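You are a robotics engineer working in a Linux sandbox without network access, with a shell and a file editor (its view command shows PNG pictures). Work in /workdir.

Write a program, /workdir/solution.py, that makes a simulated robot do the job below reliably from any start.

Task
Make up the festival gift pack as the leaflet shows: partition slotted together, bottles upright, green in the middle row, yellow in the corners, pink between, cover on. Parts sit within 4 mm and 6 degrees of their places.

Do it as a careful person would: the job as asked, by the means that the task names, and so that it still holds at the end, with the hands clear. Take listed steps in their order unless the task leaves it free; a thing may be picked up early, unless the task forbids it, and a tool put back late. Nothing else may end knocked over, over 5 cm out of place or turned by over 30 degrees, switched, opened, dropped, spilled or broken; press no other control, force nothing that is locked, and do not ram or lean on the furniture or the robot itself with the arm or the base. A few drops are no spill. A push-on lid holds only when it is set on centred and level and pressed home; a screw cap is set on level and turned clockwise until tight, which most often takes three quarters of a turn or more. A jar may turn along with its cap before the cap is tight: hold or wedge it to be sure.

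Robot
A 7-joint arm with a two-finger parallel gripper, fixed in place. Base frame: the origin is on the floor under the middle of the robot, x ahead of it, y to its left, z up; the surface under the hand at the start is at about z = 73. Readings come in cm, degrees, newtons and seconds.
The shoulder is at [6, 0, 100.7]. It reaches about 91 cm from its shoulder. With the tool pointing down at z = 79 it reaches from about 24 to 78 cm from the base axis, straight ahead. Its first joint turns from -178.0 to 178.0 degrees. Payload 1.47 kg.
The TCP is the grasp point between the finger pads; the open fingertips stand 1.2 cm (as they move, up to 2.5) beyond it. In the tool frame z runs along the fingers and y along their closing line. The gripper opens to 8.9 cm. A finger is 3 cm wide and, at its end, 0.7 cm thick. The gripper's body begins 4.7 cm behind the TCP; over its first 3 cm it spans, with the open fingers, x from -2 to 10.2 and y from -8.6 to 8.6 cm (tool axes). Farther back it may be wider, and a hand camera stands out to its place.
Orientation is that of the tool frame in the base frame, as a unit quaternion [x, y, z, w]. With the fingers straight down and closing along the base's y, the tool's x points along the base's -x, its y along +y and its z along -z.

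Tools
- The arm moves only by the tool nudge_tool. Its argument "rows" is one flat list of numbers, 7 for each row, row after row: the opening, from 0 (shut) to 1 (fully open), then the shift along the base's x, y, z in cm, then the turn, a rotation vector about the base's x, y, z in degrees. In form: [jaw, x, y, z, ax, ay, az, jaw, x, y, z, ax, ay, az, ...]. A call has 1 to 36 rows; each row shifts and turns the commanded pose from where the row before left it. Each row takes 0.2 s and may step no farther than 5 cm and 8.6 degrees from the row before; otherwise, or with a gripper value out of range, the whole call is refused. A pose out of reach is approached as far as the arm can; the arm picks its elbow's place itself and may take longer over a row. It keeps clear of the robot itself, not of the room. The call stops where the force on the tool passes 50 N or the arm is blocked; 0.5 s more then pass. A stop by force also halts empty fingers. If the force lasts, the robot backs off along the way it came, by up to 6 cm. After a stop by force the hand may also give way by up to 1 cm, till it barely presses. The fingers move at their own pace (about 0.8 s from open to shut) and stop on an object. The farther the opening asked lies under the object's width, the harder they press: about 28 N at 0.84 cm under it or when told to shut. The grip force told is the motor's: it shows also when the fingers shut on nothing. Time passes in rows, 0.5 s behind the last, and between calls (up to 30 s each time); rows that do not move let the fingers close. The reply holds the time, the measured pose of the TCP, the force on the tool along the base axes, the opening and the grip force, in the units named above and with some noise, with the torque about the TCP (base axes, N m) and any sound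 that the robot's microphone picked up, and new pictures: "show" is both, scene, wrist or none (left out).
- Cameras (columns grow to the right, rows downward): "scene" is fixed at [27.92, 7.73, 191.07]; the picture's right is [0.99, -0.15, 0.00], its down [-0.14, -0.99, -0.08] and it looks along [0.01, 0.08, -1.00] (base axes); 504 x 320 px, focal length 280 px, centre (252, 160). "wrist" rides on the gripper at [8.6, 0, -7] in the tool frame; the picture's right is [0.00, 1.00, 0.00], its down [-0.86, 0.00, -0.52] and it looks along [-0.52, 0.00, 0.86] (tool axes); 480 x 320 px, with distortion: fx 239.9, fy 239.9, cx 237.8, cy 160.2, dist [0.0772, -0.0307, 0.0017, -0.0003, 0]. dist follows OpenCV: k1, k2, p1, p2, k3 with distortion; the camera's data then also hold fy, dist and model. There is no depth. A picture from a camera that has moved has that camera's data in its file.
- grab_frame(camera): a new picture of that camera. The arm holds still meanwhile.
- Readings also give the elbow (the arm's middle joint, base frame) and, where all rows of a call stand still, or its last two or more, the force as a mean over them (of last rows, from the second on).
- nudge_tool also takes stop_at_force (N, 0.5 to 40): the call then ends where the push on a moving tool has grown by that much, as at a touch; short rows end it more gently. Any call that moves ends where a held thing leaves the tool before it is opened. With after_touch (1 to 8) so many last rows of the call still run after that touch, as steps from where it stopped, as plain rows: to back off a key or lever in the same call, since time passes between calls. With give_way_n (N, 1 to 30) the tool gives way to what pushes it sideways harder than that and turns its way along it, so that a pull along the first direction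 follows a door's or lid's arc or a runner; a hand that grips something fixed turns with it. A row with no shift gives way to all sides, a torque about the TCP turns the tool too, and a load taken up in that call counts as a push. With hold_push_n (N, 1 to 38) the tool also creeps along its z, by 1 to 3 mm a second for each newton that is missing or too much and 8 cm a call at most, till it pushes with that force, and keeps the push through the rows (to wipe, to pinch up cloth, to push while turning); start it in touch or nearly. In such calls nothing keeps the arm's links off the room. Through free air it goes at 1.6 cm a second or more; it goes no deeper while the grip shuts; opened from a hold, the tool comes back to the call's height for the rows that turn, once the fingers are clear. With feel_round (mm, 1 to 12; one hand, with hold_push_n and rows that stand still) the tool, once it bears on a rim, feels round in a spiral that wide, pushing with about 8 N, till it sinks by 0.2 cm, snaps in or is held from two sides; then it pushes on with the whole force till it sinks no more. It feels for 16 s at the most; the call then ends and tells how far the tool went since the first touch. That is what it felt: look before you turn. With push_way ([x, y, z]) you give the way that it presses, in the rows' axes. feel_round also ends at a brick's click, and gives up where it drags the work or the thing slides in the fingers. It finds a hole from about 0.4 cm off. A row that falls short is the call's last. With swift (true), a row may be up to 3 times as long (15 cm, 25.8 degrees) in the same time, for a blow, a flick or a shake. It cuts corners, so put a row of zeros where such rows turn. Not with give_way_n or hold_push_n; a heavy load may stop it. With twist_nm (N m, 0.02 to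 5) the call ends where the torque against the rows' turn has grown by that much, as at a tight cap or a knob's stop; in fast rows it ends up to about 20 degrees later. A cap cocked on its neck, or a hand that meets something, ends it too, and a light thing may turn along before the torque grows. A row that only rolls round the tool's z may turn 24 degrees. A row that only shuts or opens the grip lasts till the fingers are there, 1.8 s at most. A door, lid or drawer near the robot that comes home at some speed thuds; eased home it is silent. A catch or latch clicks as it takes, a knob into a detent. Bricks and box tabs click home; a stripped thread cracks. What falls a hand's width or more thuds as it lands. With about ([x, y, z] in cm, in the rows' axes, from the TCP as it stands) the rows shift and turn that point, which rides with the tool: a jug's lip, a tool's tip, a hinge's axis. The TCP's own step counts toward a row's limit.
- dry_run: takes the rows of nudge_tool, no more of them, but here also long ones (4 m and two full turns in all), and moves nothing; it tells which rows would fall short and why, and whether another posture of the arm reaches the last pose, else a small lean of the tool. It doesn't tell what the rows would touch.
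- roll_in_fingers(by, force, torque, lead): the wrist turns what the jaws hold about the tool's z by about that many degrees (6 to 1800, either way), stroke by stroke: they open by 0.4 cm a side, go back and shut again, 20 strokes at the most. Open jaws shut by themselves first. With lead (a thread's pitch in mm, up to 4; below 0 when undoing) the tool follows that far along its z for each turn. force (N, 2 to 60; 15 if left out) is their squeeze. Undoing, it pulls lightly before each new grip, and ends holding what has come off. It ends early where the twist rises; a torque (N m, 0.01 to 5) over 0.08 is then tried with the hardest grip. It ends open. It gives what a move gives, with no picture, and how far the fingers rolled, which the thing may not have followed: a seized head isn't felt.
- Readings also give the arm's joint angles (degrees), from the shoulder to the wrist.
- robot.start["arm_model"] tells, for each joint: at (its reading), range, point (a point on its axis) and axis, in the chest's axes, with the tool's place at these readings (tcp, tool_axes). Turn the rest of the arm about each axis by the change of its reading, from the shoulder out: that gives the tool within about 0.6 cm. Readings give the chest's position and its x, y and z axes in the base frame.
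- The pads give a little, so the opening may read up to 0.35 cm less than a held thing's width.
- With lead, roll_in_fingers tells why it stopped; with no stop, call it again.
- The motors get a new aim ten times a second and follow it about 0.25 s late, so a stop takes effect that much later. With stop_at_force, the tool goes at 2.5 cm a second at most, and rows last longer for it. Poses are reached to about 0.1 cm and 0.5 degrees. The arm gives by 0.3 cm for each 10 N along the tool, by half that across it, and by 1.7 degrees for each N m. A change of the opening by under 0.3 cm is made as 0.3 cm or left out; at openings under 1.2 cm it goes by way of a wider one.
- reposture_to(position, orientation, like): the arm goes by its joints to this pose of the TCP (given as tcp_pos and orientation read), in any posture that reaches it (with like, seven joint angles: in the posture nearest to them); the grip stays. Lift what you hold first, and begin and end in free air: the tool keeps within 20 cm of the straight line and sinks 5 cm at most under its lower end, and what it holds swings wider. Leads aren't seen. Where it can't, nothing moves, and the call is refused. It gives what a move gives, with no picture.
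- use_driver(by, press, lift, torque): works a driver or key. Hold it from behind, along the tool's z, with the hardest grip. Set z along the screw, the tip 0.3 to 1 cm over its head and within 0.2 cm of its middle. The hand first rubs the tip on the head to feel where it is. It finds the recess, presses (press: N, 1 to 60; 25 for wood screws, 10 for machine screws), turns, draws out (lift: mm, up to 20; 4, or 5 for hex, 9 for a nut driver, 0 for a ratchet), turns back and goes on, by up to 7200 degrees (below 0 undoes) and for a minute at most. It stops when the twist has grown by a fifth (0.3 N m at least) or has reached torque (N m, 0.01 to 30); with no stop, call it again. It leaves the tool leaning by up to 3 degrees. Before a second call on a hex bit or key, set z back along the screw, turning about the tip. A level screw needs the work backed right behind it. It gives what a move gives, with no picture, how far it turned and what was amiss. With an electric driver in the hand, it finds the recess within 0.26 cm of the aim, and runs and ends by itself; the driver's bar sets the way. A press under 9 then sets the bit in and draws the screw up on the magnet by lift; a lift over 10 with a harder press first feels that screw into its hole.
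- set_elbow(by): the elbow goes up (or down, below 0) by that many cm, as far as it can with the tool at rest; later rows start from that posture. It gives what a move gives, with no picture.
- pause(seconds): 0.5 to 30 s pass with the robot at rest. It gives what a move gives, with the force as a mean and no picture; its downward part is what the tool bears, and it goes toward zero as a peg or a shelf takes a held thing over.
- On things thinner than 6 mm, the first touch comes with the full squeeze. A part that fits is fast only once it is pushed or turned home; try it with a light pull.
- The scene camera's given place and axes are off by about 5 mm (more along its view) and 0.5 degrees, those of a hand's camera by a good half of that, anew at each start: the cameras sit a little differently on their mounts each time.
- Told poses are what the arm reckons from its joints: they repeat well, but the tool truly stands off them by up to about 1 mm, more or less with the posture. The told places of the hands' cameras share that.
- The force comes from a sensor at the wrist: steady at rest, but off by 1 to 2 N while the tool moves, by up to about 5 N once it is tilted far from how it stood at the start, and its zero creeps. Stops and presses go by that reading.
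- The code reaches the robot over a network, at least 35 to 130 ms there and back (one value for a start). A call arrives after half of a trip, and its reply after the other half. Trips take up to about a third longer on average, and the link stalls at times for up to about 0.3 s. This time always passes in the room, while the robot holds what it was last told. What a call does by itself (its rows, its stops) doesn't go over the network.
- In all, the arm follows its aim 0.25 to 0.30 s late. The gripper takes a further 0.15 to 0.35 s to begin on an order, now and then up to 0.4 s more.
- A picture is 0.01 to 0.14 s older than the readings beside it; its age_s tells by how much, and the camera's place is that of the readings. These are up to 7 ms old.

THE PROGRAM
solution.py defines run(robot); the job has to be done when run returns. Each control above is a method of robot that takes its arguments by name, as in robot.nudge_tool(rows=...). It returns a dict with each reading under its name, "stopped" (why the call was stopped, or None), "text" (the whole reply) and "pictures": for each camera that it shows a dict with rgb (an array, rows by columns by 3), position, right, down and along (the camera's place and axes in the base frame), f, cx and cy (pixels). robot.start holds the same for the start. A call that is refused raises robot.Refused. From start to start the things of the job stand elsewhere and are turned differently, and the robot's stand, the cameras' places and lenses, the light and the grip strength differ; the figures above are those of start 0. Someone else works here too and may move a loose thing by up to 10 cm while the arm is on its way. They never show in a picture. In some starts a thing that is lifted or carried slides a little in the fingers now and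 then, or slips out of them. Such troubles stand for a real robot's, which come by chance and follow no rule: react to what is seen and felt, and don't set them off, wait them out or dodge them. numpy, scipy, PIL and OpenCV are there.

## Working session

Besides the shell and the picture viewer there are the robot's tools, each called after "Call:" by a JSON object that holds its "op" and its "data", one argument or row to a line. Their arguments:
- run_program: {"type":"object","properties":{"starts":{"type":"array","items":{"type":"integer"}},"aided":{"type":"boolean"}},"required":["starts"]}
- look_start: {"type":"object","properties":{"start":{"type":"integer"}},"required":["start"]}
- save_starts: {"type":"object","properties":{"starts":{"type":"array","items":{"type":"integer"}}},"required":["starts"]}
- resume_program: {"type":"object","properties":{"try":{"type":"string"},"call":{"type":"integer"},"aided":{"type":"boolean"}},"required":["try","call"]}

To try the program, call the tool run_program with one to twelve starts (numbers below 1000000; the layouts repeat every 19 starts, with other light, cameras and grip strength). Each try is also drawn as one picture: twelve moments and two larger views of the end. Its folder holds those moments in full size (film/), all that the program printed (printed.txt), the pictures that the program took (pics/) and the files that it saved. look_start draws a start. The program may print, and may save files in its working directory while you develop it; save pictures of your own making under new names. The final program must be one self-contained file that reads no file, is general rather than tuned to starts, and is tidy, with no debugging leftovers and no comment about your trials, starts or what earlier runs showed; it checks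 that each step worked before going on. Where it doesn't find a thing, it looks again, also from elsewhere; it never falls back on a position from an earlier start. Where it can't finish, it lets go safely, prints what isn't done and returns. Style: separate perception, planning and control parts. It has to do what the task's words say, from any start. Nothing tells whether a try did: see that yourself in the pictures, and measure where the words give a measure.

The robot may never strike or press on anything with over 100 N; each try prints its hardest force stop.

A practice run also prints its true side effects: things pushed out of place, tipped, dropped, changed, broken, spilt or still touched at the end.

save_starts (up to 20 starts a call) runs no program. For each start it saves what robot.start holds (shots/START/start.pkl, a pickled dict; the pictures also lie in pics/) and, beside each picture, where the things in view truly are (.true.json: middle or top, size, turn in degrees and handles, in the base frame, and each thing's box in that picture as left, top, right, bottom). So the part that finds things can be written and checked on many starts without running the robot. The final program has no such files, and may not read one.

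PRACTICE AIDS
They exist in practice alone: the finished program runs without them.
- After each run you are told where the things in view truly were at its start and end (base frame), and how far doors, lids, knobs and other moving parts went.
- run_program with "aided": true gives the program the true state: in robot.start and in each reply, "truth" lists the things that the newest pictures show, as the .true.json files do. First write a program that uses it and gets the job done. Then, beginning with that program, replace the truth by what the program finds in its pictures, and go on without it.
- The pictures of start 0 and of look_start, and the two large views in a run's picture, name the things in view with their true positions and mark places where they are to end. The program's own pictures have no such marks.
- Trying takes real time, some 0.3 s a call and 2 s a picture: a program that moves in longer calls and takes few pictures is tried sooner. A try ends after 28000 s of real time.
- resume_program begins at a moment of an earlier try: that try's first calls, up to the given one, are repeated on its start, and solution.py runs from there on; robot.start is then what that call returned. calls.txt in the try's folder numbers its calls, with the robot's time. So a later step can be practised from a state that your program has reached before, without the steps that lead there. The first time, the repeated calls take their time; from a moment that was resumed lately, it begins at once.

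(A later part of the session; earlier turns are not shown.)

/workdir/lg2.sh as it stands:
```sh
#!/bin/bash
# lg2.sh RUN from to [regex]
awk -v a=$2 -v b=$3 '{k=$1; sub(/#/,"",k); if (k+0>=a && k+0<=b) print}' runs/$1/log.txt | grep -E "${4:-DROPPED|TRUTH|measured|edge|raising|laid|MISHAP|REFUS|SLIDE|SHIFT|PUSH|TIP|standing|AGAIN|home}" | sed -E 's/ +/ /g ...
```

Call:
{"op": "run_program", "data": {
  "starts": [2,4,6,7,11,15],
  "aided": true
}}

```text
start 2: the program ran to its end; ended at 1520 s after 722 calls; force stops 0; side effects: none; picture: runs/053_start2/film.png
truly, at the start (base frame, cm): gift pack base middle [45.7, -1.2, 76.0], turned -86.0 degrees; gift pack cover middle [53.4, 32.1, 79.5], turned -89.0 degrees; long partition strip middle [40.3, 32.0, 76.8], turned -89.0 degrees; long partition strip middle [42.6, 32.0, 76.8], turned -89.0 degrees; short partition strip middle [33.4, 31.9, 76.8], turned -89.0 degrees; short partition strip middle [35.7, 31.9, 76.8], turned -89.0 degrees; short partition strip middle [38.0, 31.9, 76.8], turned -89.0 degrees; mango sherbet bottle middle [33.8, -33.6, 80.0], turned 39.0 degrees; rose sherbet bottle middle [33.9, -43.0, 80.0], turned -175.0 degrees; rose sherbet bottle middle [42.9, -39.9, 80.0], turned 12.0 degrees; mango sherbet bottle middle [41.3, -32.1, 80.0], turned 21.0 degrees; khus sherbet bottle middle [32.2, -25.8, 80.0], turned -15.0 degrees; khus sherbet bottle middle [39.6, -24.2, 80.0], turned 30.0 degrees; khus sherbet bottle middle [47.1, -22.7, 80.0], turned 12.0 degrees; khus sherbet bottle middle [54.5, -21.1, 80.0], turned -6.0 degrees; mango sherbet bottle middle [48.7, -30.5, 80.0], turned 3.0 degrees
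truly, at the end (base frame, cm): gift pack base middle [45.6, -1.1, 76.0], turned -85.0 degrees; gift pack cover middle [60.0, 39.3, 79.4], turned -89.0 degrees; long partition strip middle [48.3, -0.9, 76.8], turned 95.0 degrees; long partition strip middle [43.0, -1.3, 76.8], turned 95.0 degrees; short partition strip middle [45.6, -1.1, 76.8], turned -175.0 degrees; short partition strip middle [46.1, -6.3, 76.8], turned -175.0 degrees; short partition strip middle [45.2, 4.2, 76.8], turned -175.0 degrees; mango sherbet bottle middle [33.8, -33.6, 80.0], turned 39.0 degrees; rose sherbet bottle middle [33.9, -43.0, 80.0], turned -175.0 degrees; rose sherbet bottle middle [42.9, -39.9, 80.0], turned 12.0 degrees; mango sherbet bottle middle [41.3, -32.1, 80.0], turned 21.0 degrees; khus sherbet bottle middle [32.2, -25.8, 80.0], turned -15.0 degrees; khus sherbet bottle middle [39.6, -24.2, 80.0], turned 30.0 degrees; khus sherbet bottle middle [47.1, -22.7, 80.0], turned 12.0 degrees; khus sherbet bottle middle [54.5, -21.1, 80.0], turned -6.0 degrees; mango sherbet bottle middle [48.7, -30.5, 80.0], turned 3.0 degrees
long strip: the part slipped out of the fingers
long strip: the part slipped out of the fingers
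long strip: there is nothing to set the part on
short strip: the part slipped out of the fingers
short strip: the part slipped out of the fingers
short strip: the part slipped out of the fingers
short strip: the fingers could not take the fallen strip as it lay
short strip: the part does not go into its place
The gift pack is made up.

start 4: the program ran to its end; ended at 1611 s after 644 calls; force stops 0; side effects: none; picture: runs/053_start4/film.png
truly, at the start (base frame, cm): gift pack base middle [30.3, 38.8, 76.0], turned -145.0 degrees; gift pack cover middle [18.5, 64.2, 79.5], turned -47.0 degrees; long partition strip middle [8.8, 55.4, 76.8], turned -47.0 degrees; long partition strip middle [10.5, 56.9, 76.8], turned -47.0 degrees; short partition strip middle [3.8, 50.7, 76.8], turned -47.0 degrees; short partition strip middle [5.4, 52.2, 76.8], turned -47.0 degrees; short partition strip middle [7.1, 53.8, 76.8], turned -47.0 degrees; mango sherbet bottle middle [53.8, -0.3, 80.0], turned 82.0 degrees; rose sherbet bottle middle [60.3, -4.9, 80.0], turned 73.0 degrees; rose sherbet bottle middle [64.7, 1.4, 80.0], turned 55.0 degrees; mango sherbet bottle middle [58.1, 5.9, 80.0], turned 64.0 degrees; khus sherbet bottle middle [47.2, 4.2, 80.0], turned 28.0 degrees; khus sherbet bottle middle [51.5, 10.5, 80.0], turned 73.0 degrees; khus sherbet bottle middle [55.8, 16.7, 80.0], turned 55.0 degrees; khus sherbet bottle middle [60.2, 23.0, 80.0], turned 37.0 degrees; mango sherbet bottle middle [62.4, 12.2, 80.0], turned 46.0 degrees
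truly, at the end (base frame, cm): gift pack base middle [31.0, 38.7, 76.0], turned -148.0 degrees; gift pack cover middle [13.8, 69.5, 79.5], turned -55.0 degrees; long partition strip middle [29.6, 40.9, 76.8], turned -148.0 degrees; long partition strip middle [32.4, 36.4, 76.8], turned 32.0 degrees; short partition strip middle [26.5, 35.9, 76.8], turned -58.0 degrees; short partition strip middle [31.0, 38.6, 76.8], turned -58.0 degrees; short partition strip middle [35.4, 41.5, 76.8], turned 122.0 degrees; mango sherbet bottle middle [53.8, -0.3, 80.0], turned 82.0 degrees; rose sherbet bottle middle [60.3, -4.9, 80.0], turned 73.0 degrees; rose sherbet bottle middle [64.7, 1.4, 80.0], turned 55.0 degrees; mango sherbet bottle middle [58.1, 5.9, 80.0], turned 64.0 degrees; khus sherbet bottle middle [47.2, 4.2, 80.0], turned 28.0 degrees; khus sherbet bottle middle [51.5, 10.5, 80.0], turned 73.0 degrees; khus sherbet bottle middle [55.8, 16.7, 80.0], turned 55.0 degrees; khus sherbet bottle middle [60.2, 23.0, 80.0], turned 37.0 degrees; mango sherbet bottle middle [62.4, 12.2, 80.0], turned 46.0 degrees
long strip: the part slipped out of the fingers
long strip: the fingers could not take the fallen strip as it lay
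long strip: the part slipped out of the fingers
long strip: the fingers could not take the fallen strip as it lay
long strip: the fingers could not take the fallen strip as it lay
long strip: the fingers could not take the fallen strip as it lay
short strip: the part slipped out of the fingers
short strip: the part slipped out of the fingers
short strip: the arm fell short of its aim
short strip: the arm fell short of its aim
short strip: the fingers did not get hold of the part
short strip: the fingers could not take the fallen strip as it lay
short strip: the part slipped out of the fingers
short strip: the fingers could not take the fallen strip as it lay
The gift pack is made up.

start 6: the program ran to its end; ended at 820 s after 358 calls; force stops 0; side effects: none; picture: runs/053_start6/film.png
truly, at the start (base frame, cm): gift pack base middle [33.3, 37.3, 76.0], turned 41.0 degrees; gift pack cover middle [15.6, 65.8, 79.5], turned -45.0 degrees; long partition strip middle [6.3, 56.6, 76.8], turned -45.0 degrees; long partition strip middle [7.9, 58.2, 76.8], turned -45.0 degrees; short partition strip middle [1.4, 51.7, 76.8], turned -45.0 degrees; short partition strip middle [3.0, 53.3, 76.8], turned -45.0 degrees; short partition strip middle [4.7, 55.0, 76.8], turned -45.0 degrees; mango sherbet bottle middle [47.6, 6.8, 80.0], turned 74.0 degrees; rose sherbet bottle middle [53.9, -0.4, 80.0], turned 155.0 degrees; rose sherbet bottle middle [58.6, 7.0, 80.0], turned 47.0 degrees; mango sherbet bottle middle [52.7, 12.4, 80.0], turned 56.0 degrees; khus sherbet bottle middle [41.7, 12.2, 80.0], turned 20.0 degrees; khus sherbet bottle middle [46.8, 17.8, 80.0], turned 65.0 degrees; khus sherbet bottle middle [51.9, 23.4, 80.0],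 turned 47.0 degrees; khus sherbet bottle middle [57.1, 29.0, 80.0], turned 29.0 degrees; mango sherbet bottle middle [57.8, 18.0, 80.0], turned 38.0 degrees
truly, at the end (base frame, cm): gift pack base middle [33.3, 37.3, 76.0], turned 41.0 degrees; gift pack cover middle [14.9, 65.6, 79.5], turned -45.0 degrees; long partition strip middle [31.5, 39.3, 76.8], turned -139.0 degrees; long partition strip middle [35.0, 35.3, 76.8], turned -139.0 degrees; short partition strip middle [33.3, 37.3, 76.8], turned -49.0 degrees; short partition strip middle [37.3, 40.8, 76.8], turned -49.0 degrees; short partition strip middle [29.3, 33.7, 76.8], turned -49.0 degrees; mango sherbet bottle middle [47.6, 6.8, 80.0], turned 74.0 degrees; rose sherbet bottle middle [53.9, -0.4, 80.0], turned 155.0 degrees; rose sherbet bottle middle [58.6, 7.0, 80.0], turned 47.0 degrees; mango sherbet bottle middle [52.7, 12.4, 80.0], turned 56.0 degrees; khus sherbet bottle middle [41.7, 12.2, 80.0], turned 20.0 degrees; khus sherbet bottle middle [46.8, 17.8, 80.0], turned 65.0 degrees; khus sherbet bottle middle [51.9, 23.4, 80.0], turned 47.0 degrees; khus sherbet bottle middle [57.1, 29.0, 80.0], turned 29.0 degrees; mango sherbet bottle middle [57.8, 18.0, 80.0], turned 38.0 degrees
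long strip: the part slipped out of the fingers
long strip: the part slipped out of the fingers
long strip: the fingers could not take the fallen strip as it lay
long strip: the part slipped out of the fingers
short strip: the part slipped out of the fingers
short strip: the part slipped out of the fingers
short strip: the part slipped out of the fingers
The gift pack is made up.

start 7: the program ran to its end; ended at 1660 s after 716 calls; force stops 1, the hardest at 90 N; side effects: none; picture: runs/053_start7/film.png
truly, at the start (base frame, cm): gift pack base middle [40.9, 34.5, 76.0], turned -134.0 degrees; gift pack cover middle [28.0, 64.9, 79.5], turned -63.0 degrees; long partition strip middle [16.3, 58.9, 76.8], turned -63.0 degrees; long partition strip middle [18.4, 60.0, 76.8], turned -63.0 degrees; short partition strip middle [10.2, 55.8, 76.8], turned -63.0 degrees; short partition strip middle [12.3, 56.8, 76.8], turned -63.0 degrees; short partition strip middle [14.3, 57.9, 76.8], turned -63.0 degrees; mango sherbet bottle middle [57.6, 4.7, 80.0], turned -44.0 degrees; rose sherbet bottle middle [63.5, 0.8, 80.0], turned 59.0 degrees; rose sherbet bottle middle [69.3, 5.8, 80.0], turned 41.0 degrees; mango sherbet bottle middle [64.0, 11.9, 80.0], turned 50.0 degrees; khus sherbet bottle middle [53.0, 12.9, 80.0], turned 14.0 degrees; khus sherbet bottle middle [58.7, 17.9, 80.0], turned 59.0 degrees; khus sherbet bottle middle [64.5, 22.9, 80.0], turned 41.0 degrees; khus sherbet bottle middle [70.2, 27.9, 80.0], turned 23.0 degrees; mango sherbet bottle middle [69.7, 16.9, 80.0], turned 32.0 degrees
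truly, at the end (base frame, cm): gift pack base middle [40.8, 34.5, 76.0], turned -133.0 degrees; gift pack cover middle [25.6, 69.1, 79.5], turned -65.0 degrees; long partition strip middle [42.8, 32.7, 76.8], turned -133.0 degrees; short partition strip middle [17.1, 64.2, 78.3], turned -66.0 degrees; mango sherbet bottle middle [57.6, 4.7, 80.0], turned -44.0 degrees; rose sherbet bottle middle [63.5, 0.8, 80.0], turned 59.0 degrees; rose sherbet bottle middle [69.3, 5.8, 80.0], turned 41.0 degrees; mango sherbet bottle middle [64.0, 11.9, 80.0], turned 50.0 degrees; khus sherbet bottle middle [53.0, 12.9, 80.0], turned 14.0 degrees; khus sherbet bottle middle [58.7, 17.9, 80.0], turned 59.0 degrees; khus sherbet bottle middle [64.5, 22.9, 80.0], turned 41.0 degrees; khus sherbet bottle middle [70.2, 27.9, 80.0], turned 23.0 degrees; mango sherbet bottle middle [69.7, 16.9, 80.0], turned 32.0 degrees; rose sherbet bottle middle [75.0, 10.8, 80.0], turned 23.0 degrees; rose sherbet bottle middle [80.7, 15.8, 80.0], turned 68.0 degrees; mango sherbet bottle middle [75.4, 21.9, 80.0], turned 14.0 degrees
long strip: the part slipped out of the fingers
long strip: the part slipped out of the fingers
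short strip: the part slipped out of the fingers
short strip: the part slipped out of the fingers
short strip: the arm was stopped: stopped in row 6: the force on the tool passed its limit at 90 N (the readings are from after the stop); the commanded pose is now the measured one
short strip: the fingers could not take the fallen strip as it lay
short strip: the arm fell short of its aim
short strip: no short strip stands in the rack
short strip: no short strip stands in the rack
short strip: the fingers could not take the fallen strip as it lay
short strip: the part slipped out of the fingers
short strip: the fingers did not get hold of the part
short strip: the part does not go into its place
Stopped: a strip has fallen where the fingers cannot get round it.
Not put in place: short strip, green bottle, green bottle, green bottle, green bottle, yellow bottle, yellow bottle, yellow bottle, yellow bottle, pink bottle, pink bottle, pink bottle, pink bottle, cover

start 11: the program ran to its end; ended at 814 s after 358 calls; force stops 0; side effects: none; picture: runs/053_start11/film.png
truly, at the start (base frame, cm): gift pack base middle [34.8, 30.1, 76.0], turned 4.0 degrees; gift pack cover middle [22.2, 59.7, 79.5], turned -43.0 degrees; long partition strip middle [13.2, 50.1, 76.8], turned -43.0 degrees; long partition strip middle [14.8, 51.8, 76.8], turned -43.0 degrees; short partition strip middle [8.5, 45.1, 76.8], turned -43.0 degrees; short partition strip middle [10.1, 46.8, 76.8], turned -43.0 degrees; short partition strip middle [11.7, 48.5, 76.8], turned -43.0 degrees; mango sherbet bottle middle [55.1, -2.1, 80.0], turned -60.0 degrees; rose sherbet bottle middle [64.1, -8.8, 80.0], turned 49.0 degrees; rose sherbet bottle middle [68.3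, -2.2, 80.0], turned 46.0 degrees; mango sherbet bottle middle [62.6, 3.4, 80.0], turned 55.0 degrees; khus sherbet bottle middle [50.1, 3.1, 80.0], turned 121.0 degrees; khus sherbet bottle middle [56.9, 9.0, 80.0], turned 64.0 degrees; khus sherbet bottle middle [62.2, 14.4, 80.0], turned 46.0 degrees; khus sherbet bottle middle [67.5, 19.8, 80.0], turned 28.0 degrees; mango sherbet bottle middle [67.9, 8.8, 80.0], turned 37.0 degrees
truly, at the end (base frame, cm): gift pack base middle [34.8, 30.1, 76.0], turned 4.0 degrees; gift pack cover middle [22.0, 59.5, 79.5], turned -44.0 degrees; long partition strip middle [34.7, 32.7, 76.8], turned -176.0 degrees; long partition strip middle [35.1, 27.5, 76.8], turned -176.0 degrees; short partition strip middle [34.9, 30.1, 76.8], turned -86.0 degrees; short partition strip middle [29.6, 29.7, 76.8], turned -86.0 degrees; short partition strip middle [40.2, 30.5, 76.8], turned -86.0 degrees; mango sherbet bottle middle [55.1, -2.1, 80.0], turned -60.0 degrees; rose sherbet bottle middle [64.1, -8.8, 80.0], turned 49.0 degrees; rose sherbet bottle middle [68.3, -2.2, 80.0], turned 46.0 degrees; mango sherbet bottle middle [62.6, 3.4, 80.0], turned 55.0 degrees; khus sherbet bottle middle [50.1, 3.1, 80.0], turned 121.0 degrees; khus sherbet bottle middle [56.9, 9.0, 80.0], turned 64.0 degrees; khus sherbet bottle middle [62.2, 14.4, 80.0], turned 46.0 degrees; khus sherbet bottle middle [67.5, 19.8, 80.0], turned 28.0 degrees; mango sherbet bottle middle [67.9, 8.8, 80.0], turned 37.0 degrees
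long strip: the part slipped out of the fingers
long strip: the part slipped out of the fingers
long strip: the fingers could not take the fallen strip as it lay
short strip: the part slipped out of the fingers
short strip: the part slipped out of the fingers
short strip: no short strip stands in the rack
short strip: the part slipped out of the fingers
The gift pack is made up.

start 15: the program ran to its end; ended at 944 s after 399 calls; force stops 0; side effects: none; picture: runs/053_start15/film.png
truly, at the start (base frame, cm): gift pack base middle [52.4, 14.2, 76.0], turned -25.0 degrees; gift pack cover middle [58.7, 45.8, 79.5], turned -93.0 degrees; long partition strip middle [45.7, 46.5, 76.8], turned -93.0 degrees; long partition strip middle [48.0, 46.4, 76.8], turned -93.0 degrees; short partition strip middle [38.8, 46.8, 76.8], turned -93.0 degrees; short partition strip middle [41.1, 46.7, 76.8], turned -93.0 degrees; short partition strip middle [43.4, 46.6, 76.8], turned -93.0 degrees; mango sherbet bottle middle [36.1, -20.7, 80.0], turned 24.0 degrees; rose sherbet bottle middle [35.7, -28.7, 80.0], turned 15.0 degrees; rose sherbet bottle middle [43.3, -29.0, 80.0], turned -3.0 degrees; mango sherbet bottle middle [43.7, -21.0, 80.0], turned 6.0 degrees; khus sherbet bottle middle [36.4, -12.7, 80.0], turned -30.0 degrees; khus sherbet bottle middle [44.0, -13.0, 80.0], turned 15.0 degrees; khus sherbet bottle middle [51.6, -13.4, 80.0], turned -3.0 degrees; khus sherbet bottle middle [59.2, -13.7, 80.0], turned -21.0 degrees; mango sherbet bottle middle [51.2, -21.3, 80.0], turned -12.0 degrees
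truly, at the end (base frame, cm): gift pack base middle [52.4, 14.2, 76.0], turned -25.0 degrees; gift pack cover middle [58.8, 50.7, 79.5], turned -95.0 degrees; long partition strip middle [53.6, 16.6, 76.8], turned 155.0 degrees; long partition strip middle [51.4, 11.8, 76.8], turned 155.0 degrees; short partition strip middle [52.5, 14.2, 76.8], turned -115.0 degrees; short partition strip middle [57.3, 12.0, 76.8], turned -115.0 degrees; short partition strip middle [47.7, 16.5, 76.8], turned 65.0 degrees; mango sherbet bottle middle [36.1, -20.7, 80.0], turned 24.0 degrees; rose sherbet bottle middle [35.7, -28.7, 80.0], turned 15.0 degrees; rose sherbet bottle middle [43.3, -29.0, 80.0], turned -3.0 degrees; mango sherbet bottle middle [43.7, -21.0, 80.0], turned 6.0 degrees; khus sherbet bottle middle [44.0, -13.0, 80.0], turned 15.0 degrees; khus sherbet bottle middle [51.6, -13.4, 80.0], turned -3.0 degrees; khus sherbet bottle middle [59.2, -13.7, 80.0], turned -21.0 degrees; mango sherbet bottle middle [51.2, -21.3, 80.0], turned -12.0 degrees; rose sherbet bottle middle [50.9, -29.3, 80.0], turned -21.0 degrees
long strip: the part slipped out of the fingers
long strip: the part slipped out of the fingers
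short strip: the part slipped out of the fingers
short strip: the part slipped out of the fingers
short strip: the part slipped out of the fingers
short strip: the fingers could not take the fallen strip as it lay
short strip: the arm fell short of its aim
short strip: the arm fell short of its aim
short strip: the arm fell short of its aim
The gift pack is made up.
```

```bash
cd /workdir; grep -n "90 N" runs/053_start7/log.txt | cut -c1-200; ./lg2.sh 053_start7 0 999 'DROPPED|TRUTH|edge|raising|laid|MISHAP|REFUS|SLIDE|SHIFT|PUSH|TIP|AGAIN|home|gripped|draw' 210 | tail -62
```

```text
101:#209 MISHAP the arm was stopped: stopped in row 6: the force on the tool passed its limit at 90 N (the readings are from after the stop); the commanded pose is now the measured one
#73 gripped 0.27 [-0.03 -0.01 1.36]
#75 DROPPED 3 (18.28 59.98 88.34)
#75 MISHAP the part slipped out of the fingers
#83 TRUTH ()
#101 gripped 0.27 [-0.02 -0.09 1.36]
#107 home True [ 0.1 0.06 -0.05]
#121 gripped 0.27 [ 0.02 -0.08 0.77]
#123 DROPPED 9 (10.16 55.87 94.89)
#123 MISHAP the part slipped out of the fingers
#131 TRUTH ((short (7.20 54.30 74.50) -63.00 117))
#156 gripped 0.27 [0.01 0.03 0.79]
#162 home True [ 0.03 0.01 -0.02]
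#176 gripped 0.27 [ 0. -0.09 0.78]
#178 DROPPED 3 (14.18 57.99 87.78)
#178 MISHAP the part slipped out of the fingers
#186 TRUTH ((short (7.20 54.30 74.50) -63.00 117) (short (17.00 59.20 75.70) -63.00 90))
#208 edge touch {'hold_push_n': 4.0} 0 0.00 -20.32 27.32 [0.08 0.03 0.49] [ 1.53 -0.48 3.59]
#209 MISHAP the arm was stopped: stopped in row 6: the force on the tool passed its limit at 90 N (the readings are from after the stop); the commanded pose is now the measured one
#217 TRUTH ((short (6.70 54.20 73.60) -63.00 98) (short (17.00 59.20 75.70) -63.00 90))
#233 SHIFT COVER 5.11
#238 gripped 3.56 [-0.08 0.02 3.05]
#242 MISHAP the fingers could not take the fallen strip as it lay
#250 TRUTH ((short (6.70 54.20 73.60) -63.00 98) (short (17.00 59.20 75.70) -63.00 90))
#266 SLIDE [-13.69 -2.92 0. ] Grip(turn=90, lean=0, depth=-0.8, opening=0.0, along=(0.0), aside=0.0, askew=0.0, lead_in=())
#272 MISHAP the arm fell short of its aim
#280 TRUTH ((short (6.40 54.20 73.10) -63.00 90) (short (10.90 58.10 75.10) -63.00 90))
#301 edge touch {} 0 -1.36 2.13 -2.13 [ 0.12 -0. 1.22] [1.5 0.1 0.6]
#302 edges 5.97 [ 1.66 -0.19 0.64] [ 0.11 -0.02 1.22]
#308 laid [-0.08 0.09 0.84] 0.31 (95.80 34.70 -27.40 92.80 18.20 57.10 125.20)
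#309 raising <[19.49 57.34 83.11] yaw 117.1 tilt 90.0> -90.00 lean 16 depth 1.70 askew 30.00 along -2.72 2.17
#314 gripped 0.92 [ 2.89 -1.3 1.68]
#318 laid [ 0. 0.06 -0.35] 0.32 (61.70 31.20 15.20 91.90 2.60 45.10 -44.40)
#321 gripped 0.27 [0.24 0.05 0.77]
#332 home True [-0.17 0.19 0.11]
#347 MISHAP no short strip stands in the rack
#355 TRUTH ((short (6.40 54.20 73.10) -63.00 90))
#381 MISHAP no short strip stands in the rack
#389 TRUTH ((short (6.40 54.20 73.10) -63.00 90))
#405 SLIDE [-2.86 0.92 0. ] Grip(turn=0, lean=0, depth=-0.8, opening=0.0, along=(0.0), aside=0.0, askew=0.0, lead_in=())
#410 MISHAP the fingers could not take the fallen strip as it lay
#418 TRUTH ((short (4.00 55.10 73.10) -64.00 90))
#440 edge touch {'hold_push_n': 4.0} 0 0.00 3.15 -3.15 [ 0.06 -0.01 0.7 ] [ 1.73 -0.93 3.45]
#441 edges 5.99 [ 1.93 -0.79 4.73] [0.12 0.1 0.43]
#445 DROPPED 4 (14.75 63.65 90.02)
#445 MISHAP the part slipped out of the fingers
#453 TRUTH ((short (10.90 60.60 75.40) -62.00 90))
#475 edge touch {'hold_push_n': 4.0} 0 0.00 7.08 -0.08 [ 0.02 -0.12 0.88] [ 0.95 -0.78 3.57]
#476 edges 5.97 [1.14 0.63 4.67] [ 0.11 -0.08 0.71]
#481 laid [-0.04 0.02 0.59] 0.28 (78.60 47.00 1.30 67.60 -0.80 65.40 -35.40)
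#482 raising <[15.56 64.44 83.09] yaw -93.7 tilt 90.0> 90.00 lean 8 depth 1.15 askew -30.00 along 0.00 1.73
#487 gripped 0.00 [ 0.07 -0.33 1.34]
#488 MISHAP the fingers did not get hold of the part
#496 TRUTH ((short (17.10 65.10 76.70) -66.00 159))
#583 gripped 0.32 [-0.06 -0.22 1.69]
#597 AGAIN
#612 AGAIN
#628 AGAIN
#642 AGAIN
#654 AGAIN
#670 AGAIN
#671 MISHAP the part does not go into its place
#699 TRUTH ((short (17.10 64.20 78.30) -66.00 163))
```

```bash
cd /workdir; ls; wc -l src/*.py; cat build.sh; cat src/d_ctl.py
```

```text
L.py
build.sh
cl.py
crop.py
dbg.py
e1.py
e2.py
e3.py
e4.py
e5.py
e_tmp.py
ed.py
endcheck.py
final.py
g1.py
g2.py
g3.py
lg.py
lg2.sh
mkres.py
mont.py
moved.py
moves.py
p1.py
per.py
pics
proto.py
rep.py
replay.py
runs
same.py
sheet.py
shots
show.py
solution.py
src
src_v1
src_v2
src_v3a
src_v3b
src_v3c
src_v3pre
src_v4a
src_v4b
src_v4c
src_v5a
src_v5b
src_v5c
start0
states
t0.py
t1.py
t100.py
t2.py
t20.py
t21.py
t22.py
t23.py
t24.py
t25.py
t26.py
t27.py
t28.py
t29.py
t3.py
t30.py
t31.py
t32.py
t33.py
t34.py
t4.py
t40.py
t41.py
t42.py
t5.py
t50.py
t51.py
t52.py
t53.py
t54.py
t55.py
t56.py
t57.py
t58.py
t6.py
t60.py
t61.py
t62.py
t63.py
t64.py
t65.py
t66.py
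t67.py
t7.py
t70.py
t71.py
t72.py
t73.py
t8.py
t80.py
t81.py
t82.py
t83.py
t84.py
t85.py
t86.py
t87.py
t88.py
t89.py
t9.py
t90.py
t91.py
t92.py
t93.py
t94.py
t95.py
t96.py
t97.py
unused.py
v
x0.npy
x1.npy
xlib.py
   172 src/a_head.py
    72 src/b_bottle.py
   548 src/b_see.py
   207 src/b_stray.py
   548 src/c_plan.py
  1026 src/d_ctl.py
     8 src/x_bot.py
    18 src/x_cov.py
     8 src/x_exp.py
    16 src/x_res.py
    34 src/y_drop.py
    38 src/z_dev.py
  2695 total
#!/bin/bash
# dev build: solution.py with logging.  "./build.sh final": the clean program.  "./build.sh drop SEED [extra.py]": drops parts on purpose
cd /workdir; cat src/a_head.py src/b_see.py src/b_stray.py src/b_bottle.py src/c_plan.py src/d_ctl.py > /tmp/all.py
grep -v '^ *note(' /tmp/all.py > final.py
(cat /tmp/all.py; printf '\n\ndef note(*words):\n    pass\n') > per.py
if [ "$1" = final ]; then cp final.py solution.py
elif [ "$1" = drop ]; then (cat /tmp/all.py src/y_drop.py $3; echo "SEED = $2"; cat src/z_dev.py) > solution.py
else cat /tmp/all.py src/z_dev.py > solution.py; fi
python -c "import solution, final, per"
# =============================================================================
# Control: the arm
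# =============================================================================
class Mishap(Exception):
    """A step went wrong in a way that another attempt may mend."""


class OutOfReach(Mishap):
    """The arm fell short of its aim."""


class Jam(Mishap):
    """A part does not go into its place."""


class NotYet(Exception):
    """A step has to wait till other parts are out of the way."""


class GiveUp(Exception):
    """The job can't be carried on."""


@dataclass
class Load:
    """The part in the fingers."""
    handling: Handling
    held: np.ndarray            # its pose in the tool's frame
    way: list                   # the tool's poses by which it came from where it waited


class Arm:
    """Moves the tool along paths and keeps the latest readings."""

    def __init__(self, robot, camera, planner):
        self.robot, self.camera, self.planner = robot, camera, planner
        self.reply = robot.start
        self.aim = self.pose    # the pose that the arm was last told to hold
        self.opening = self.gap
        self.load = None

    @property
    def pose(self):
        return tool_pose(self.reply)

    @property
    def gap(self):
        return self.reply['finger_gap']

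    @property
    def wrench(self):
        """The force on the tool and the torque about it."""
        return np.array([self.reply.get('mean force', self.reply['wrist_force']), self.reply['torque']], float)

    def follow(self, path, opening=None, rest=0, look=False, **options):
        """Runs through a path's poses, then stands for rest rows. Tells whether it touched nothing."""
        if opening is not None:
            self.opening = opening
        path = list(path) + [path[-1]] * rest
        while path:
            rows = self.next_rows(path)
            if look and not path:
                options['show'] = 'wrist'
            self.reply = self.robot.nudge_tool(rows=rows, **options)
            self.take_stock(settled=rest >= 2 and not path)
            if self.reply['stopped']:
                if 'stop_at_force' in options:
                    return False
                raise Mishap(f"the arm was stopped: {self.reply['stopped']}")
        return True

    def next_rows(self, path):
        """Takes as much off the front of a path as one call can run, and moves the aim there."""
        rows = []
        while path and len(rows) < 36:
            steps = steady(self.aim, path[0], 4.9)
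            turn = (rotation_of(steps[0]) * rotation_of(self.aim).inv()).as_rotvec(degrees=True)
            rows.append([min(1.0, self.opening / FULL_GAP), *(steps[0][:3, 3] - self.aim[:3, 3]), *turn])
            self.aim = steps[0]
            if len(steps) == 1:
                path.pop(0)
        return [float(value) for row in rows for value in row]

    def take_stock(self, settled):
        """Brings the aim into line with the readings, and notices if the load is gone."""
        length, turn = separation(self.aim, self.pose)
        if turn > (0.6 if settled else 2.0):
            self.aim = self.pose
        elif self.reply['stopped'] or length > (0.13 if settled else 0.8):
            note('resync', length) if not self.reply['stopped'] else None
            self.aim = frame(self.pose[:3, 3], turn=rotation_of(self.aim))
        if self.load and self.gap < self.load.handling.width / 2:
            self.load = None
            raise Mishap('the part slipped out of the fingers')
        if length > 1.5 and not self.reply['stopped']:
            raise OutOfReach('the arm fell short of its aim')

    def glide(self, goal, pace=2.5, **options):
        self.follow(straight(self.aim, goal, pace), **options)

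    def swing(self, goal, pace=2.8, **options):
        self.follow(self.planner.swing(self.aim, goal, pace), **options)

    def rise(self, z):
        """Goes up to a height: straight at first, then as the arm's reach allows."""
        if self.aim[2, 3] < z - 0.5:
            free = raised(self.aim, min(6.0, z - self.aim[2, 3]))
            top = self.planner.within_reach(at_least(free, z))
            try:
                self.follow(straight(self.aim, free, 1.5) + straight(free, top, 2.5))
            except OutOfReach:
                self.glide(top)

    def travel(self, goal):
        """Takes the empty hand through free air, and brings the elbow back up."""
        try:
            self.reply = self.robot.reposture_to(position=goal[:3, 3].tolist(),
                                                 orientation=rotation_of(goal).as_quat().tolist(),
                                                 like=self.planner.posture(goal).tolist())
        except self.robot.Refused:
            self.swing(goal)
        else:
            self.aim = goal
            self.take_stock(settled=False)

    def view_from(self, pose, opening=None):
        self.swing(pose, 2.2 if self.load else 2.8, opening=opening, rest=2, look=True)
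        return self.view()

    def view(self):
        """What the wrist camera showed at the end of the last move."""
        return View(self.camera, self.reply)

    def touches(self, goal, force, pace=0.4):
        """Creeps toward a goal. Tells whether it met something on the way."""
        return not self.follow(steady(self.aim, goal, pace), stop_at_force=force)

    def creep(self, goal):
        """Creeps to a goal, trying once more after a touch. Tells whether it got there, or very nearly."""
        return any(not self.touches(goal, 5.0) or separation(self.pose, goal)[0] < 0.7 for _ in range(2))

    def lower_into(self, seat, slide):
        """Lowers the load till it stands, at most slide over the seat, and presses it home. Tells whether it could."""
        tare, below = self.wrench, raised(seat, -0.5)
        for _ in range(8):
            top = at_least(below, self.aim[2, 3])
            near = raised(below, min(top[2, 3] - below[2, 3], 0.9))
            if self.follow([top] + steady(top, near, 0.35) + steady(near, below, 0.15), stop_at_force=3.5):
                return False
            note('down', self.pose[:3, 3] - seat[:3, 3])
            if self.pose[2, 3] - seat[2, 3] < slide:
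                return self.press(raised(below, -0.2), tare)
            if not self.ease_past(tare):
                return False
            below[:2, 3] = self.aim[:2, 3]
        return False

    def press(self, goal, tare):
        """Presses the load down lightly, and eases off again. Tells whether it was borne."""
        if self.touches(goal, 7.0, 0.15):
            return True
        borne = (self.wrench - tare)[0, 2] > 3.0
        self.follow([raised(self.aim, self.pose[2, 3] - self.aim[2, 3])])
        return borne

    def ease_past(self, tare):
        """Presses lightly on what the load has caught on and yields sideways. Tells whether it came free."""
        step = np.array([0, 0, -0.12])
        for _ in range(7):
            self.follow([shifted(self.aim, step)], rest=3)
            push, torque = self.wrench - tare
            sideways = np.linalg.norm(push[:2])
            note('  press', self.pose[:3, 3], push, torque)
            if step[2] < 0 and push[2] < 0.7 and sideways < 1.0:
                return True
            lever = 100 * np.cross([0, 0, 1], torque) / max(push[2], 2.0)
            if self.load.handling is STRIP and np.linalg.norm(lever) > 7.0 and sideways < 0.45 * push[2]:
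                clear = raised(self.aim, 0.4)           # an end stands squarely on the wall: back off from that side
                self.follow([clear, shifted(clear, -0.17 * normalised(lever))])
                return True
            rise = -0.12 if push[2] < 2.8 else 0.0 if push[2] < 4.0 else 0.08
            step = np.r_[np.clip(0.06 * push[:2], -0.1, 0.1), rise]
        return False

    def let_go(self):
        opening, self.load = self.load.handling.opening, None
        try:
            self.follow([self.aim], opening, rest=3)
        except Mishap:          # a stop halts the fingers too
            self.follow([self.aim], opening, rest=3)


# =============================================================================
# Control: looking for things
# =============================================================================
class Lookout:
    """Takes the camera about and keeps track of where things are."""

    def __init__(self, arm, places):
        self.arm, self.camera, self.planner = arm, arm.camera, arm.planner
        self.cells = [place for place in places if place.handling is BOTTLE]
        self.table = TABLE_Z
        self.base = self.rack = self.cover = None
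        self.crate = None       # the middle of the board that the bottles wait on
        self.racked = []        # (kind, pose) of the strips that were last seen in the rack
        self.slotted = []       # the places that hold their strips
        self.waiting = []       # (colour, pose) of the bottles that aren't packed yet
        self.packed = {}        # for each cell that holds its bottle, the bottle's pose in the base's frame
        self.fallen = {}        # for a colour, the pose of a bottle that lies where it can't be got at yet
        self.twists = itertools.cycle((0, 30, -30))     # each search is made from other sides

    @property
    def bottles(self):
        """(colour, pose) of all of the bottles that are known to stand."""
        return self.waiting + [(cell.kind, self.base @ pose) for cell, pose in self.packed.items()]

    def lacks(self, colour):
        return sum(other == colour for other, _ in self.bottles) < BOTTLES_PER_COLOUR

    def point(self, position, height):
        return np.array([*position[:2], self.table + height])

    def fly_over(self, pose):
        """Takes the empty hand over the top of everything till it is above a pose."""
        self.arm.rise(self.table + TRAVEL_HEIGHT)
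        self.arm.travel(self.planner.within_reach(at_least(pose, self.table + TRAVEL_HEIGHT)))

    def go_to(self, pose, opening):
        self.fly_over(pose)
        self.arm.swing(pose, opening=opening, rest=2)

    def visit(self, stations, opening=None):
        """Takes the empty hand to each station, and yields the views."""
        self.fly_over(stations[0])
        for station in stations:
            try:
                yield self.arm.view_from(station, opening)
            except OutOfReach:
                yield self.arm.view_from(self.arm.aim)

    def survey(self):
        """Looks along the table till it has seen the base, the cover, the strips and the bottles."""
        self.arm.rise(self.table + 39)
        views, caps, racks = [], [], []
        for bearing in (40, 0, 80, -40, 20, 60, 120, -20, 100):
            station = self.planner.station(self.planner.around(bearing, 56, self.table), 54)
            view, = self.visit([station], FULL_GAP)
            views.append(view)
            self.camera.balance([seen.raw for seen in views])
            if self.base is None and (found := find_base(view, self.table + BASE_HEIGHT)):
                self.base = found.pose
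            if self.cover is None and (found := find_cover(view, self.table + BOARD + COVER_HEIGHT)):
                self.cover = found.pose
            if found := find_rack(view, self.table + BOARD + STRIP_HEIGHT):
                racks.append(found)
            caps += [f.pose[:3, 3] for _, f in find_caps([view], *view.footprint(self.table + BOARD + BOTTLE_HEIGHT))]
            if len(views) >= 3 and self.base is not None and self.cover is not None and racks and len(caps) >= 10:
                self.rack = max(racks, key=lambda rack: rack[0])[1]
                self.crate = np.median([cap for cap in caps if apart(frame(cap), self.base) > 15] or caps, 0)
                return
        raise GiveUp('not all of the parts could be found')

    def calibrate(self):
        """Learns the camera's true seat and the table's height from the empty base."""
        for _ in range(3):
            centre, stations = self.base[:3, 3], []
            for twist, lean, distance, aside in ((0, 0, 33, 0), (80, 0, 33, 7), (80, 29, 29, -7), (0, 29, 27, 0),
                                                 (-80, 29, 29, 7), (-80, 0, 33, -7), (0, 15, 34, 9)):
                heading = self.planner.homeward(centre) + twist
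                stations.append(self.planner.station(centre + aside * unit(heading + 90), distance, heading, lean))
            found = calibrate(self.camera, list(self.visit(stations)), self.base)
            note('calibrated', self.camera.correction, found)
            if found.holds(0.85):
                self.base, self.table = found.pose, found.pose[2, 3] - BASE_HEIGHT
                return
            self.camera.correction = np.zeros(6)
            self.seek_base()
        raise GiveUp('the base could not be measured')

    # ---- the base ------------------------------------------------------------
    def fit_base(self, views, guess):
        """The base's fit near a guess, allowing for all that is known to hide it."""
        load = self.arm.load
        through_cover = load is not None and load.handling is COVER
        for view in views:
            view.bottles = [pose for _, pose in self.waiting]
< truncated lines 433-863 >
...ose
            bearing = {'hold_push_n': 4.0}
            arm.follow([arm.aim], rest=8, **bearing)
        note('edge touch', bearing, grip.lean, grip.along, grip.askew, roll_of(face), (inverse(grip.pose(face)) @ arm.pose)[:3, 3], arm.wrench[0])
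        arm.follow([arm.aim], grip.opening - 1.8, rest=5, **bearing)
        note('edges', arm.gap, arm.wrench[0], (inverse(grip.pose(face)) @ arm.pose)[:3, 3])
        start = arm.aim
        if arm.gap < arm.opening + 0.3:
            arm.follow([raised(start, 1.0)], grip.opening, rest=3)
            return False
        clear = self.planner.within_reach(at_least(start, lookout.table + CARRY_HEIGHT + 4))
        arm.load = Load(FLAT_STRIP, grip.held(face, arm.pose), [start, clear, clear, clear])
        arm.follow(straight(start, raised(start, 1.5), 0.4))
        arm.opening = 0.0
        arm.rise(clear[2, 3])
        return True

    def lay_on_cover(self, part):
        """Lays the pinched strip where the fingers can get round it, and returns its new pose."""
        rest = jutting_from_cover(part)
        return self.set_on_cover([face_of(rest)]) @ inverse(face_of(rest)) @ rest

    def regrip(self, place, turn):
        """Stands the held strip on the cover, between the open fingers, and takes it anew by its middle."""
        part = self.set_on_cover([STANDING_ON_COVER, STANDING_ON_COVER @ frame(yaw=180)])
        self.handler.take(part, self.planner.strip_grip(part, place, self.lookout.base, [turn]), place)

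    def set_on_cover(self, poses):
        """Sets the load down at the handiest of some poses on the cover, and returns where it now is."""
        return self.handler.set_down(self.planner.spot_on_cover(self.lookout.cover, poses, self.arm.load.held))

    def tip_onto_cover(self, part, place):
        """Takes a strip that is upside down and lets it tip over on the cover. Tells whether it could."""
        grip = self.face_grip(upended(part), place.kind)
        if grip is None or lies_flat(part) and self.lookout.bears(part):
            return False
        note('TIP', grip)
        self.lookout.go_to(grip.hover(upended(part), 10), grip.opening)
        self.handler.take(upended(part), grip, place)
        self.set_on_cover([LEANING_ON_COVER, LEANING_ON_COVER @ frame(yaw=180)])
        self.arm.glide(self.arm.aim @ frame((0, 0, -4)), 0.5, opening=3.0)
        return True

    def push_endwise(self, part, kind):
        """Pushes a leaning strip along till its far end stands free. Tells whether it could."""
        top = part if abs(roll_of(part)) < 90 else upended(part)
        if abs(roll_of(top)) >= 70:
            return False
        along = unit(yaw_along(top))
        for length in sorted((3.5, -3.5, 5.5, -5.5), key=lambda length: np.linalg.norm(self.pushed + length * along)):
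            push = self.lookout.obstacles(part).choose(self.planner.pushing_grips(top, kind, length), top)
            if push and self.face_grip(shifted(top, length * along), kind):
                note('PUSH', length, push)
                self.lookout.go_to(push.hover(top, 10), push.opening)
                if self.arm.creep(push.way_in(top)[0]):
                    self.arm.touches(push.pose(top), 4.0)
                    self.pushed += length * along
                    self.arm.glide(shifted(self.arm.aim, -0.3 * length * along), 0.5)
                    return True
        return False

    def shift_cover(self, part):
        """Moves the cover along its board, away from a fallen strip. Tells whether there was room to."""
        lookout, cover = self.lookout, self.lookout.cover
        board = lookout.board()
        side = -np.sign(transform(inverse(board), lookout.base[:3, 3])[0])
        shift = side * 5.0 - transform(inverse(board), cover[:3, 3])[0]
        x, y, _ = np.abs(transform(inverse(cover), face_of(part)[:3, 3])) - [*COVER_HALF, 0]
        if side * shift < 1.5 or not 0 < max(x, y) < 9:
            return False
        note('SHIFT COVER', shift)
        grip = self.planner.cover_grip(cover, COVER_PLACE, lookout.base)
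        lookout.go_to(grip.hover(cover, 4), grip.opening)
        self.handler.set_over(cover, grip, COVER, transform(cover, (shift, 0, 0)))
        return True

    def slide(self, part, kind):
        """Draws a lying strip along under the shut fingertips. Tells whether there was room to."""
        arm, lookout, planner = self.arm, self.lookout, self.planner
        face, obstacles = levelled(face_of(part)), lookout.obstacles_over_bed(part)
        if not lies_flat(part):
            return False
        shift = planner.freeing_shift(face, kind, obstacles, lookout.bed(part), self.rest_for(part))
        if shift is None:
            return False
        grip = obstacles.choose(planner.touching_grips(face, kind, shift), face)
        note('SLIDE', shift, grip)
        if grip is None:
            return False
        lookout.go_to(grip.hover(face, 5), grip.opening)
        if arm.touches(grip.hover(face, -1.5), 3.0, 0.25):
            arm.follow([arm.aim] * 3 + straight(arm.aim, shifted(arm.aim, shift), 0.25), hold_push_n=4.0)
        return True

    # ---- bottles -------------------------------------------------------------
    def recover_bottle(self, colour):
        """Gets a missing bottle to stand, and returns its pose; None if it isn't found or can't be got at yet."""
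        arm, lookout, planner = self.arm, self.lookout, self.planner
        lookout.seek_cover()
        part = lookout.seek_stray_bottle(colour)
        if part is None or part[2, 2] > 0.99:
            return None if part is None else frame(part[:3, 3])
        obstacles = lookout.obstacles(part, floor=0.0)
        if grip := obstacles.choose(planner.righting_grips(part), part):
            self.lift_bottle(part, grip, (lookout.cover @ STANDING_ON_COVER)[:3, 3])
            part = self.set_on_cover([frame((0, COVER_HALF[1] - 3.2, BOTTLE_HEIGHT), yaw) for yaw in range(0, 360, 10)])
            arm.glide(arm.aim @ frame((0, 0, -5)), 1.0)
            arm.rise(part[2, 3] + 11)
            return part
        crate = lookout.point(lookout.crate, BOARD)
        if grip := obstacles.choose(planner.side_grips(part, range(-114, 115, 12)), part):
            spot = planner.spot_on_crate(crate, lookout.obstacles(frame(crate), floor=-9), grip)
            if spot is not None:
                self.lift_bottle(part, grip, crate)
                self.handler.set_down(spot)
                raise Mishap('the fallen bottle had to be laid on the crate first')
        lookout.fallen[colour] = part
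        return None

    def lift_bottle(self, part, grip, goal):
        """Takes up a fallen bottle and carries it, leaning as it was, till it is over a position."""
        arm, start = self.arm, grip.pose(part)
        note('righting', part, grip, tilt_of(start), self.planner.twist(start))
        height = self.lookout.table + CARRY_HEIGHT + BOTTLE_HEIGHT + 2 - grip.depth
        clear = self.planner.within_reach(at_least(raised(start, 6), height))
        handling = FALLEN_BOTTLE if grip.depth > CAP_HEIGHT else replace(BOTTLE, opening=grip.opening)
        self.lookout.go_to(grip.hover(part, 10), grip.opening)
        self.handler.grasp(part, grip, handling, [start, raised(start, 6), clear, clear])
        arm.rise(clear[2, 3])
        turn = self.planner.homeward(goal) - yaw_of(start)
        over = frame((*goal[:2], clear[2, 3]), turn) @ frame(turn=rotation_of(start))
        arm.swing(self.planner.within_reach(over), 2.0)


# =============================================================================
# Control: the job
# =============================================================================
ATTEMPTS = 10                   # at one place


class Job:
    """Fills the leaflet's places one by one."""

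    def __init__(self, robot):
        camera = Camera(robot.start)
        self.planner = Planner(robot.start, camera)
        self.arm = Arm(robot, camera, self.planner)
        self.places = leaflet()
        self.lookout = Lookout(self.arm, self.places)
        self.handler = Handler(self.lookout)
        self.rescuer = Rescuer(self.handler)

    @property
    def to_do(self):
        done = [*self.lookout.slotted, *self.lookout.packed]
        return [place for place in self.places if place not in done]

    def run(self):
        self.lookout.survey()
        self.lookout.calibrate()
        self.lookout.locate_crate()
        self.lookout.seek_cover()
        self.slot_partition()
        self.pack_bottles()
        self.fill(COVER_PLACE, self.pick_cover)

    def slot_partition(self):
        """Puts the strips in, also any that has come out again. After a failure it first looks for a fallen one."""
        failures = 0
        for _ in range(8 * STRIP_COUNT):
            place = self.to_do[0]
            if place.handling is not STRIP:
                return
            if failures == ATTEMPTS:
                break
            with self.attempt(place):
                if not (failures and self.pick_fallen_strip(place, patient=failures == 1)):
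                    self.pick_strip(place)
                self.handler.put(place)
            failures = 0 if self.lookout.inspect(place) else failures + 1
            if not failures:
                self.lookout.slotted.append(place)
        raise GiveUp('the partition could not be slotted together')

    def pack_bottles(self):
        """Fills the cells, and goes over them again till all of the bottles are seen in their places."""
        for _ in range(3):
            for cell in self.lookout.cells:
                if cell in self.to_do:
                    with contextlib.suppress(NotYet):
                        self.fill(cell, self.pick_bottle)
                    self.tidy()
            self.lookout.review_pack()
            self.tidy()
            if self.to_do[0].handling is COVER:
                return
        raise GiveUp('not all of the bottles could be packed')

    def fill(self, place, pick):
        for _ in range(ATTEMPTS):
            with self.attempt(place):
                pick(place)
                self.handler.put(place)
            if self.lookout.inspect(place):
                return
        raise GiveUp(f'the {place.name} could not be put in its place')

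    def tidy(self):
        """Centres the bottles that have shifted in their cells."""
        for _ in range(2):
            for cell in self.lookout.off_centre():
                with self.attempt(cell):
                    self.centre_bottle(cell)
                self.lookout.inspect(cell)

    @contextlib.contextmanager
    def attempt(self, place):
        try:
            yield
        except Mishap as mishap:
            print(f'{place.name}: {mishap}')
            note('MISHAP', mishap)
            self.handler.withdraw()
            if isinstance(mishap, Jam) and place.handling is STRIP:
                self.lookout.review_partition()

    # ---- picking -------------------------------------------------------------
    def pick_strip(self, place):
        lookout, part = self.lookout, None
        for part in lookout.standing_strips(place.kind):
            if grip := lookout.obstacles(part).choose(self.planner.rack_grips(part, place, lookout.base), part):
                break
        else:
            if part is None:
                raise Mishap(f'no {place.name} stands in the rack')
            return self.rescuer.recover_strip(part, place)
        view = self.arm.view_from(grip.hover(part, 5.6), grip.opening)
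        found = fit([view], StripShape(place.kind), part, (0, 0.3, 0, 0, 0, 0), (0.3, 0.15))
        note('strip hover', grip.lean, grip.depth, grip.aside, grip.lead_in[0].depth, grip.lead_in[0].askew, found)
        if not found.holds(0.5):
            raise Mishap('the strip is no longer where it was')
        self.handler.take(found.pose, grip, place)

    def pick_fallen_strip(self, place, patient):
        """Takes up a strip of the place's kind that has fallen. Tells whether it did.

        If patient, it leaves one that is hard to get at till its like are out of the rack, and out of the way.
        """
        lookout = self.lookout
        lookout.seek_cover()
        part = lookout.seek_fallen_strip(place.kind, sum(other.kind == place.kind for other in self.to_do))
        if part is None:
            return False
        if patient and lookout.can_wait(part, place.kind) and not self.rescuer.face_grip(part, place.kind):
            return False
        self.rescuer.recover_strip(part, place)
        return True

    def pick_bottle(self, place):
        lookout, part = self.lookout, None
        lookout.fallen.pop(place.kind, None)
        if lookout.lacks(place.kind):
            lookout.count_bottles()
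        if lookout.lacks(place.kind):
            part = self.rescuer.recover_bottle(place.kind)
        if lookout.is_blocked(place):
            raise NotYet('a fallen bottle lies over the cell')
        if part is None:
            part = lookout.next_bottle(place.kind)
        self.handler.take(*self.approach_bottle(part, place), place)

    def approach_bottle(self, part, place):
        """Brings the open fingers over a bottle's cap. Returns its exact pose and the grip for it."""
        grip = self.planner.bottle_grip(part, place, self.lookout.base)
        stations = [shifted(grip.pose(part), 5 * unit(yaw_of(grip.pose(part))) + [0, 0, 11]), grip.hover(part, 3.55)]
        views = list(self.lookout.visit(stations, BOTTLE.opening))
        found = fit_cap(views, part)
        note('cap', grip.lean, found)
        if not found.holds() or place.kind not in [colour_at(view, found.pose) for view in views]:
            raise Mishap('the bottle is no longer where it was')
        return found.pose, grip

    def centre_bottle(self, cell):
        part, grip = self.approach_bottle(self.lookout.base @ self.lookout.packed[cell], cell)
        self.handler.set_over(part, grip, BOTTLE, (self.lookout.base @ cell.pose)[:3, 3])

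    def pick_cover(self, place):
        if not self.lookout.seek_cover():
            raise GiveUp('the cover could not be found again')
        part = self.lookout.cover
        grip = self.planner.cover_grip(part, place, self.lookout.base)
        view = self.arm.view_from(raised(grip.pose(part), 4.5), COVER.opening)
        found = fit([view], CoverShape, part, (0.3, 0.3, 0.3, 0, 0, 1))
        note('cover hover', grip.lean, found)
        if not found.holds():
            raise Mishap('the cover is no longer where it was')
        self.handler.take(found.pose, grip, place)


def run(robot):
    job = Job(robot)
    try:
        job.run()
    except (GiveUp, Mishap, robot.Refused) as trouble:
        print(f'Stopped: {trouble}.')
        print('Not put in place:', ', '.join(place.name for place in job.to_do))
        with contextlib.suppress(Mishap, robot.Refused):
            job.handler.withdraw()
    else:
        print('The gift pack is made up.')
```

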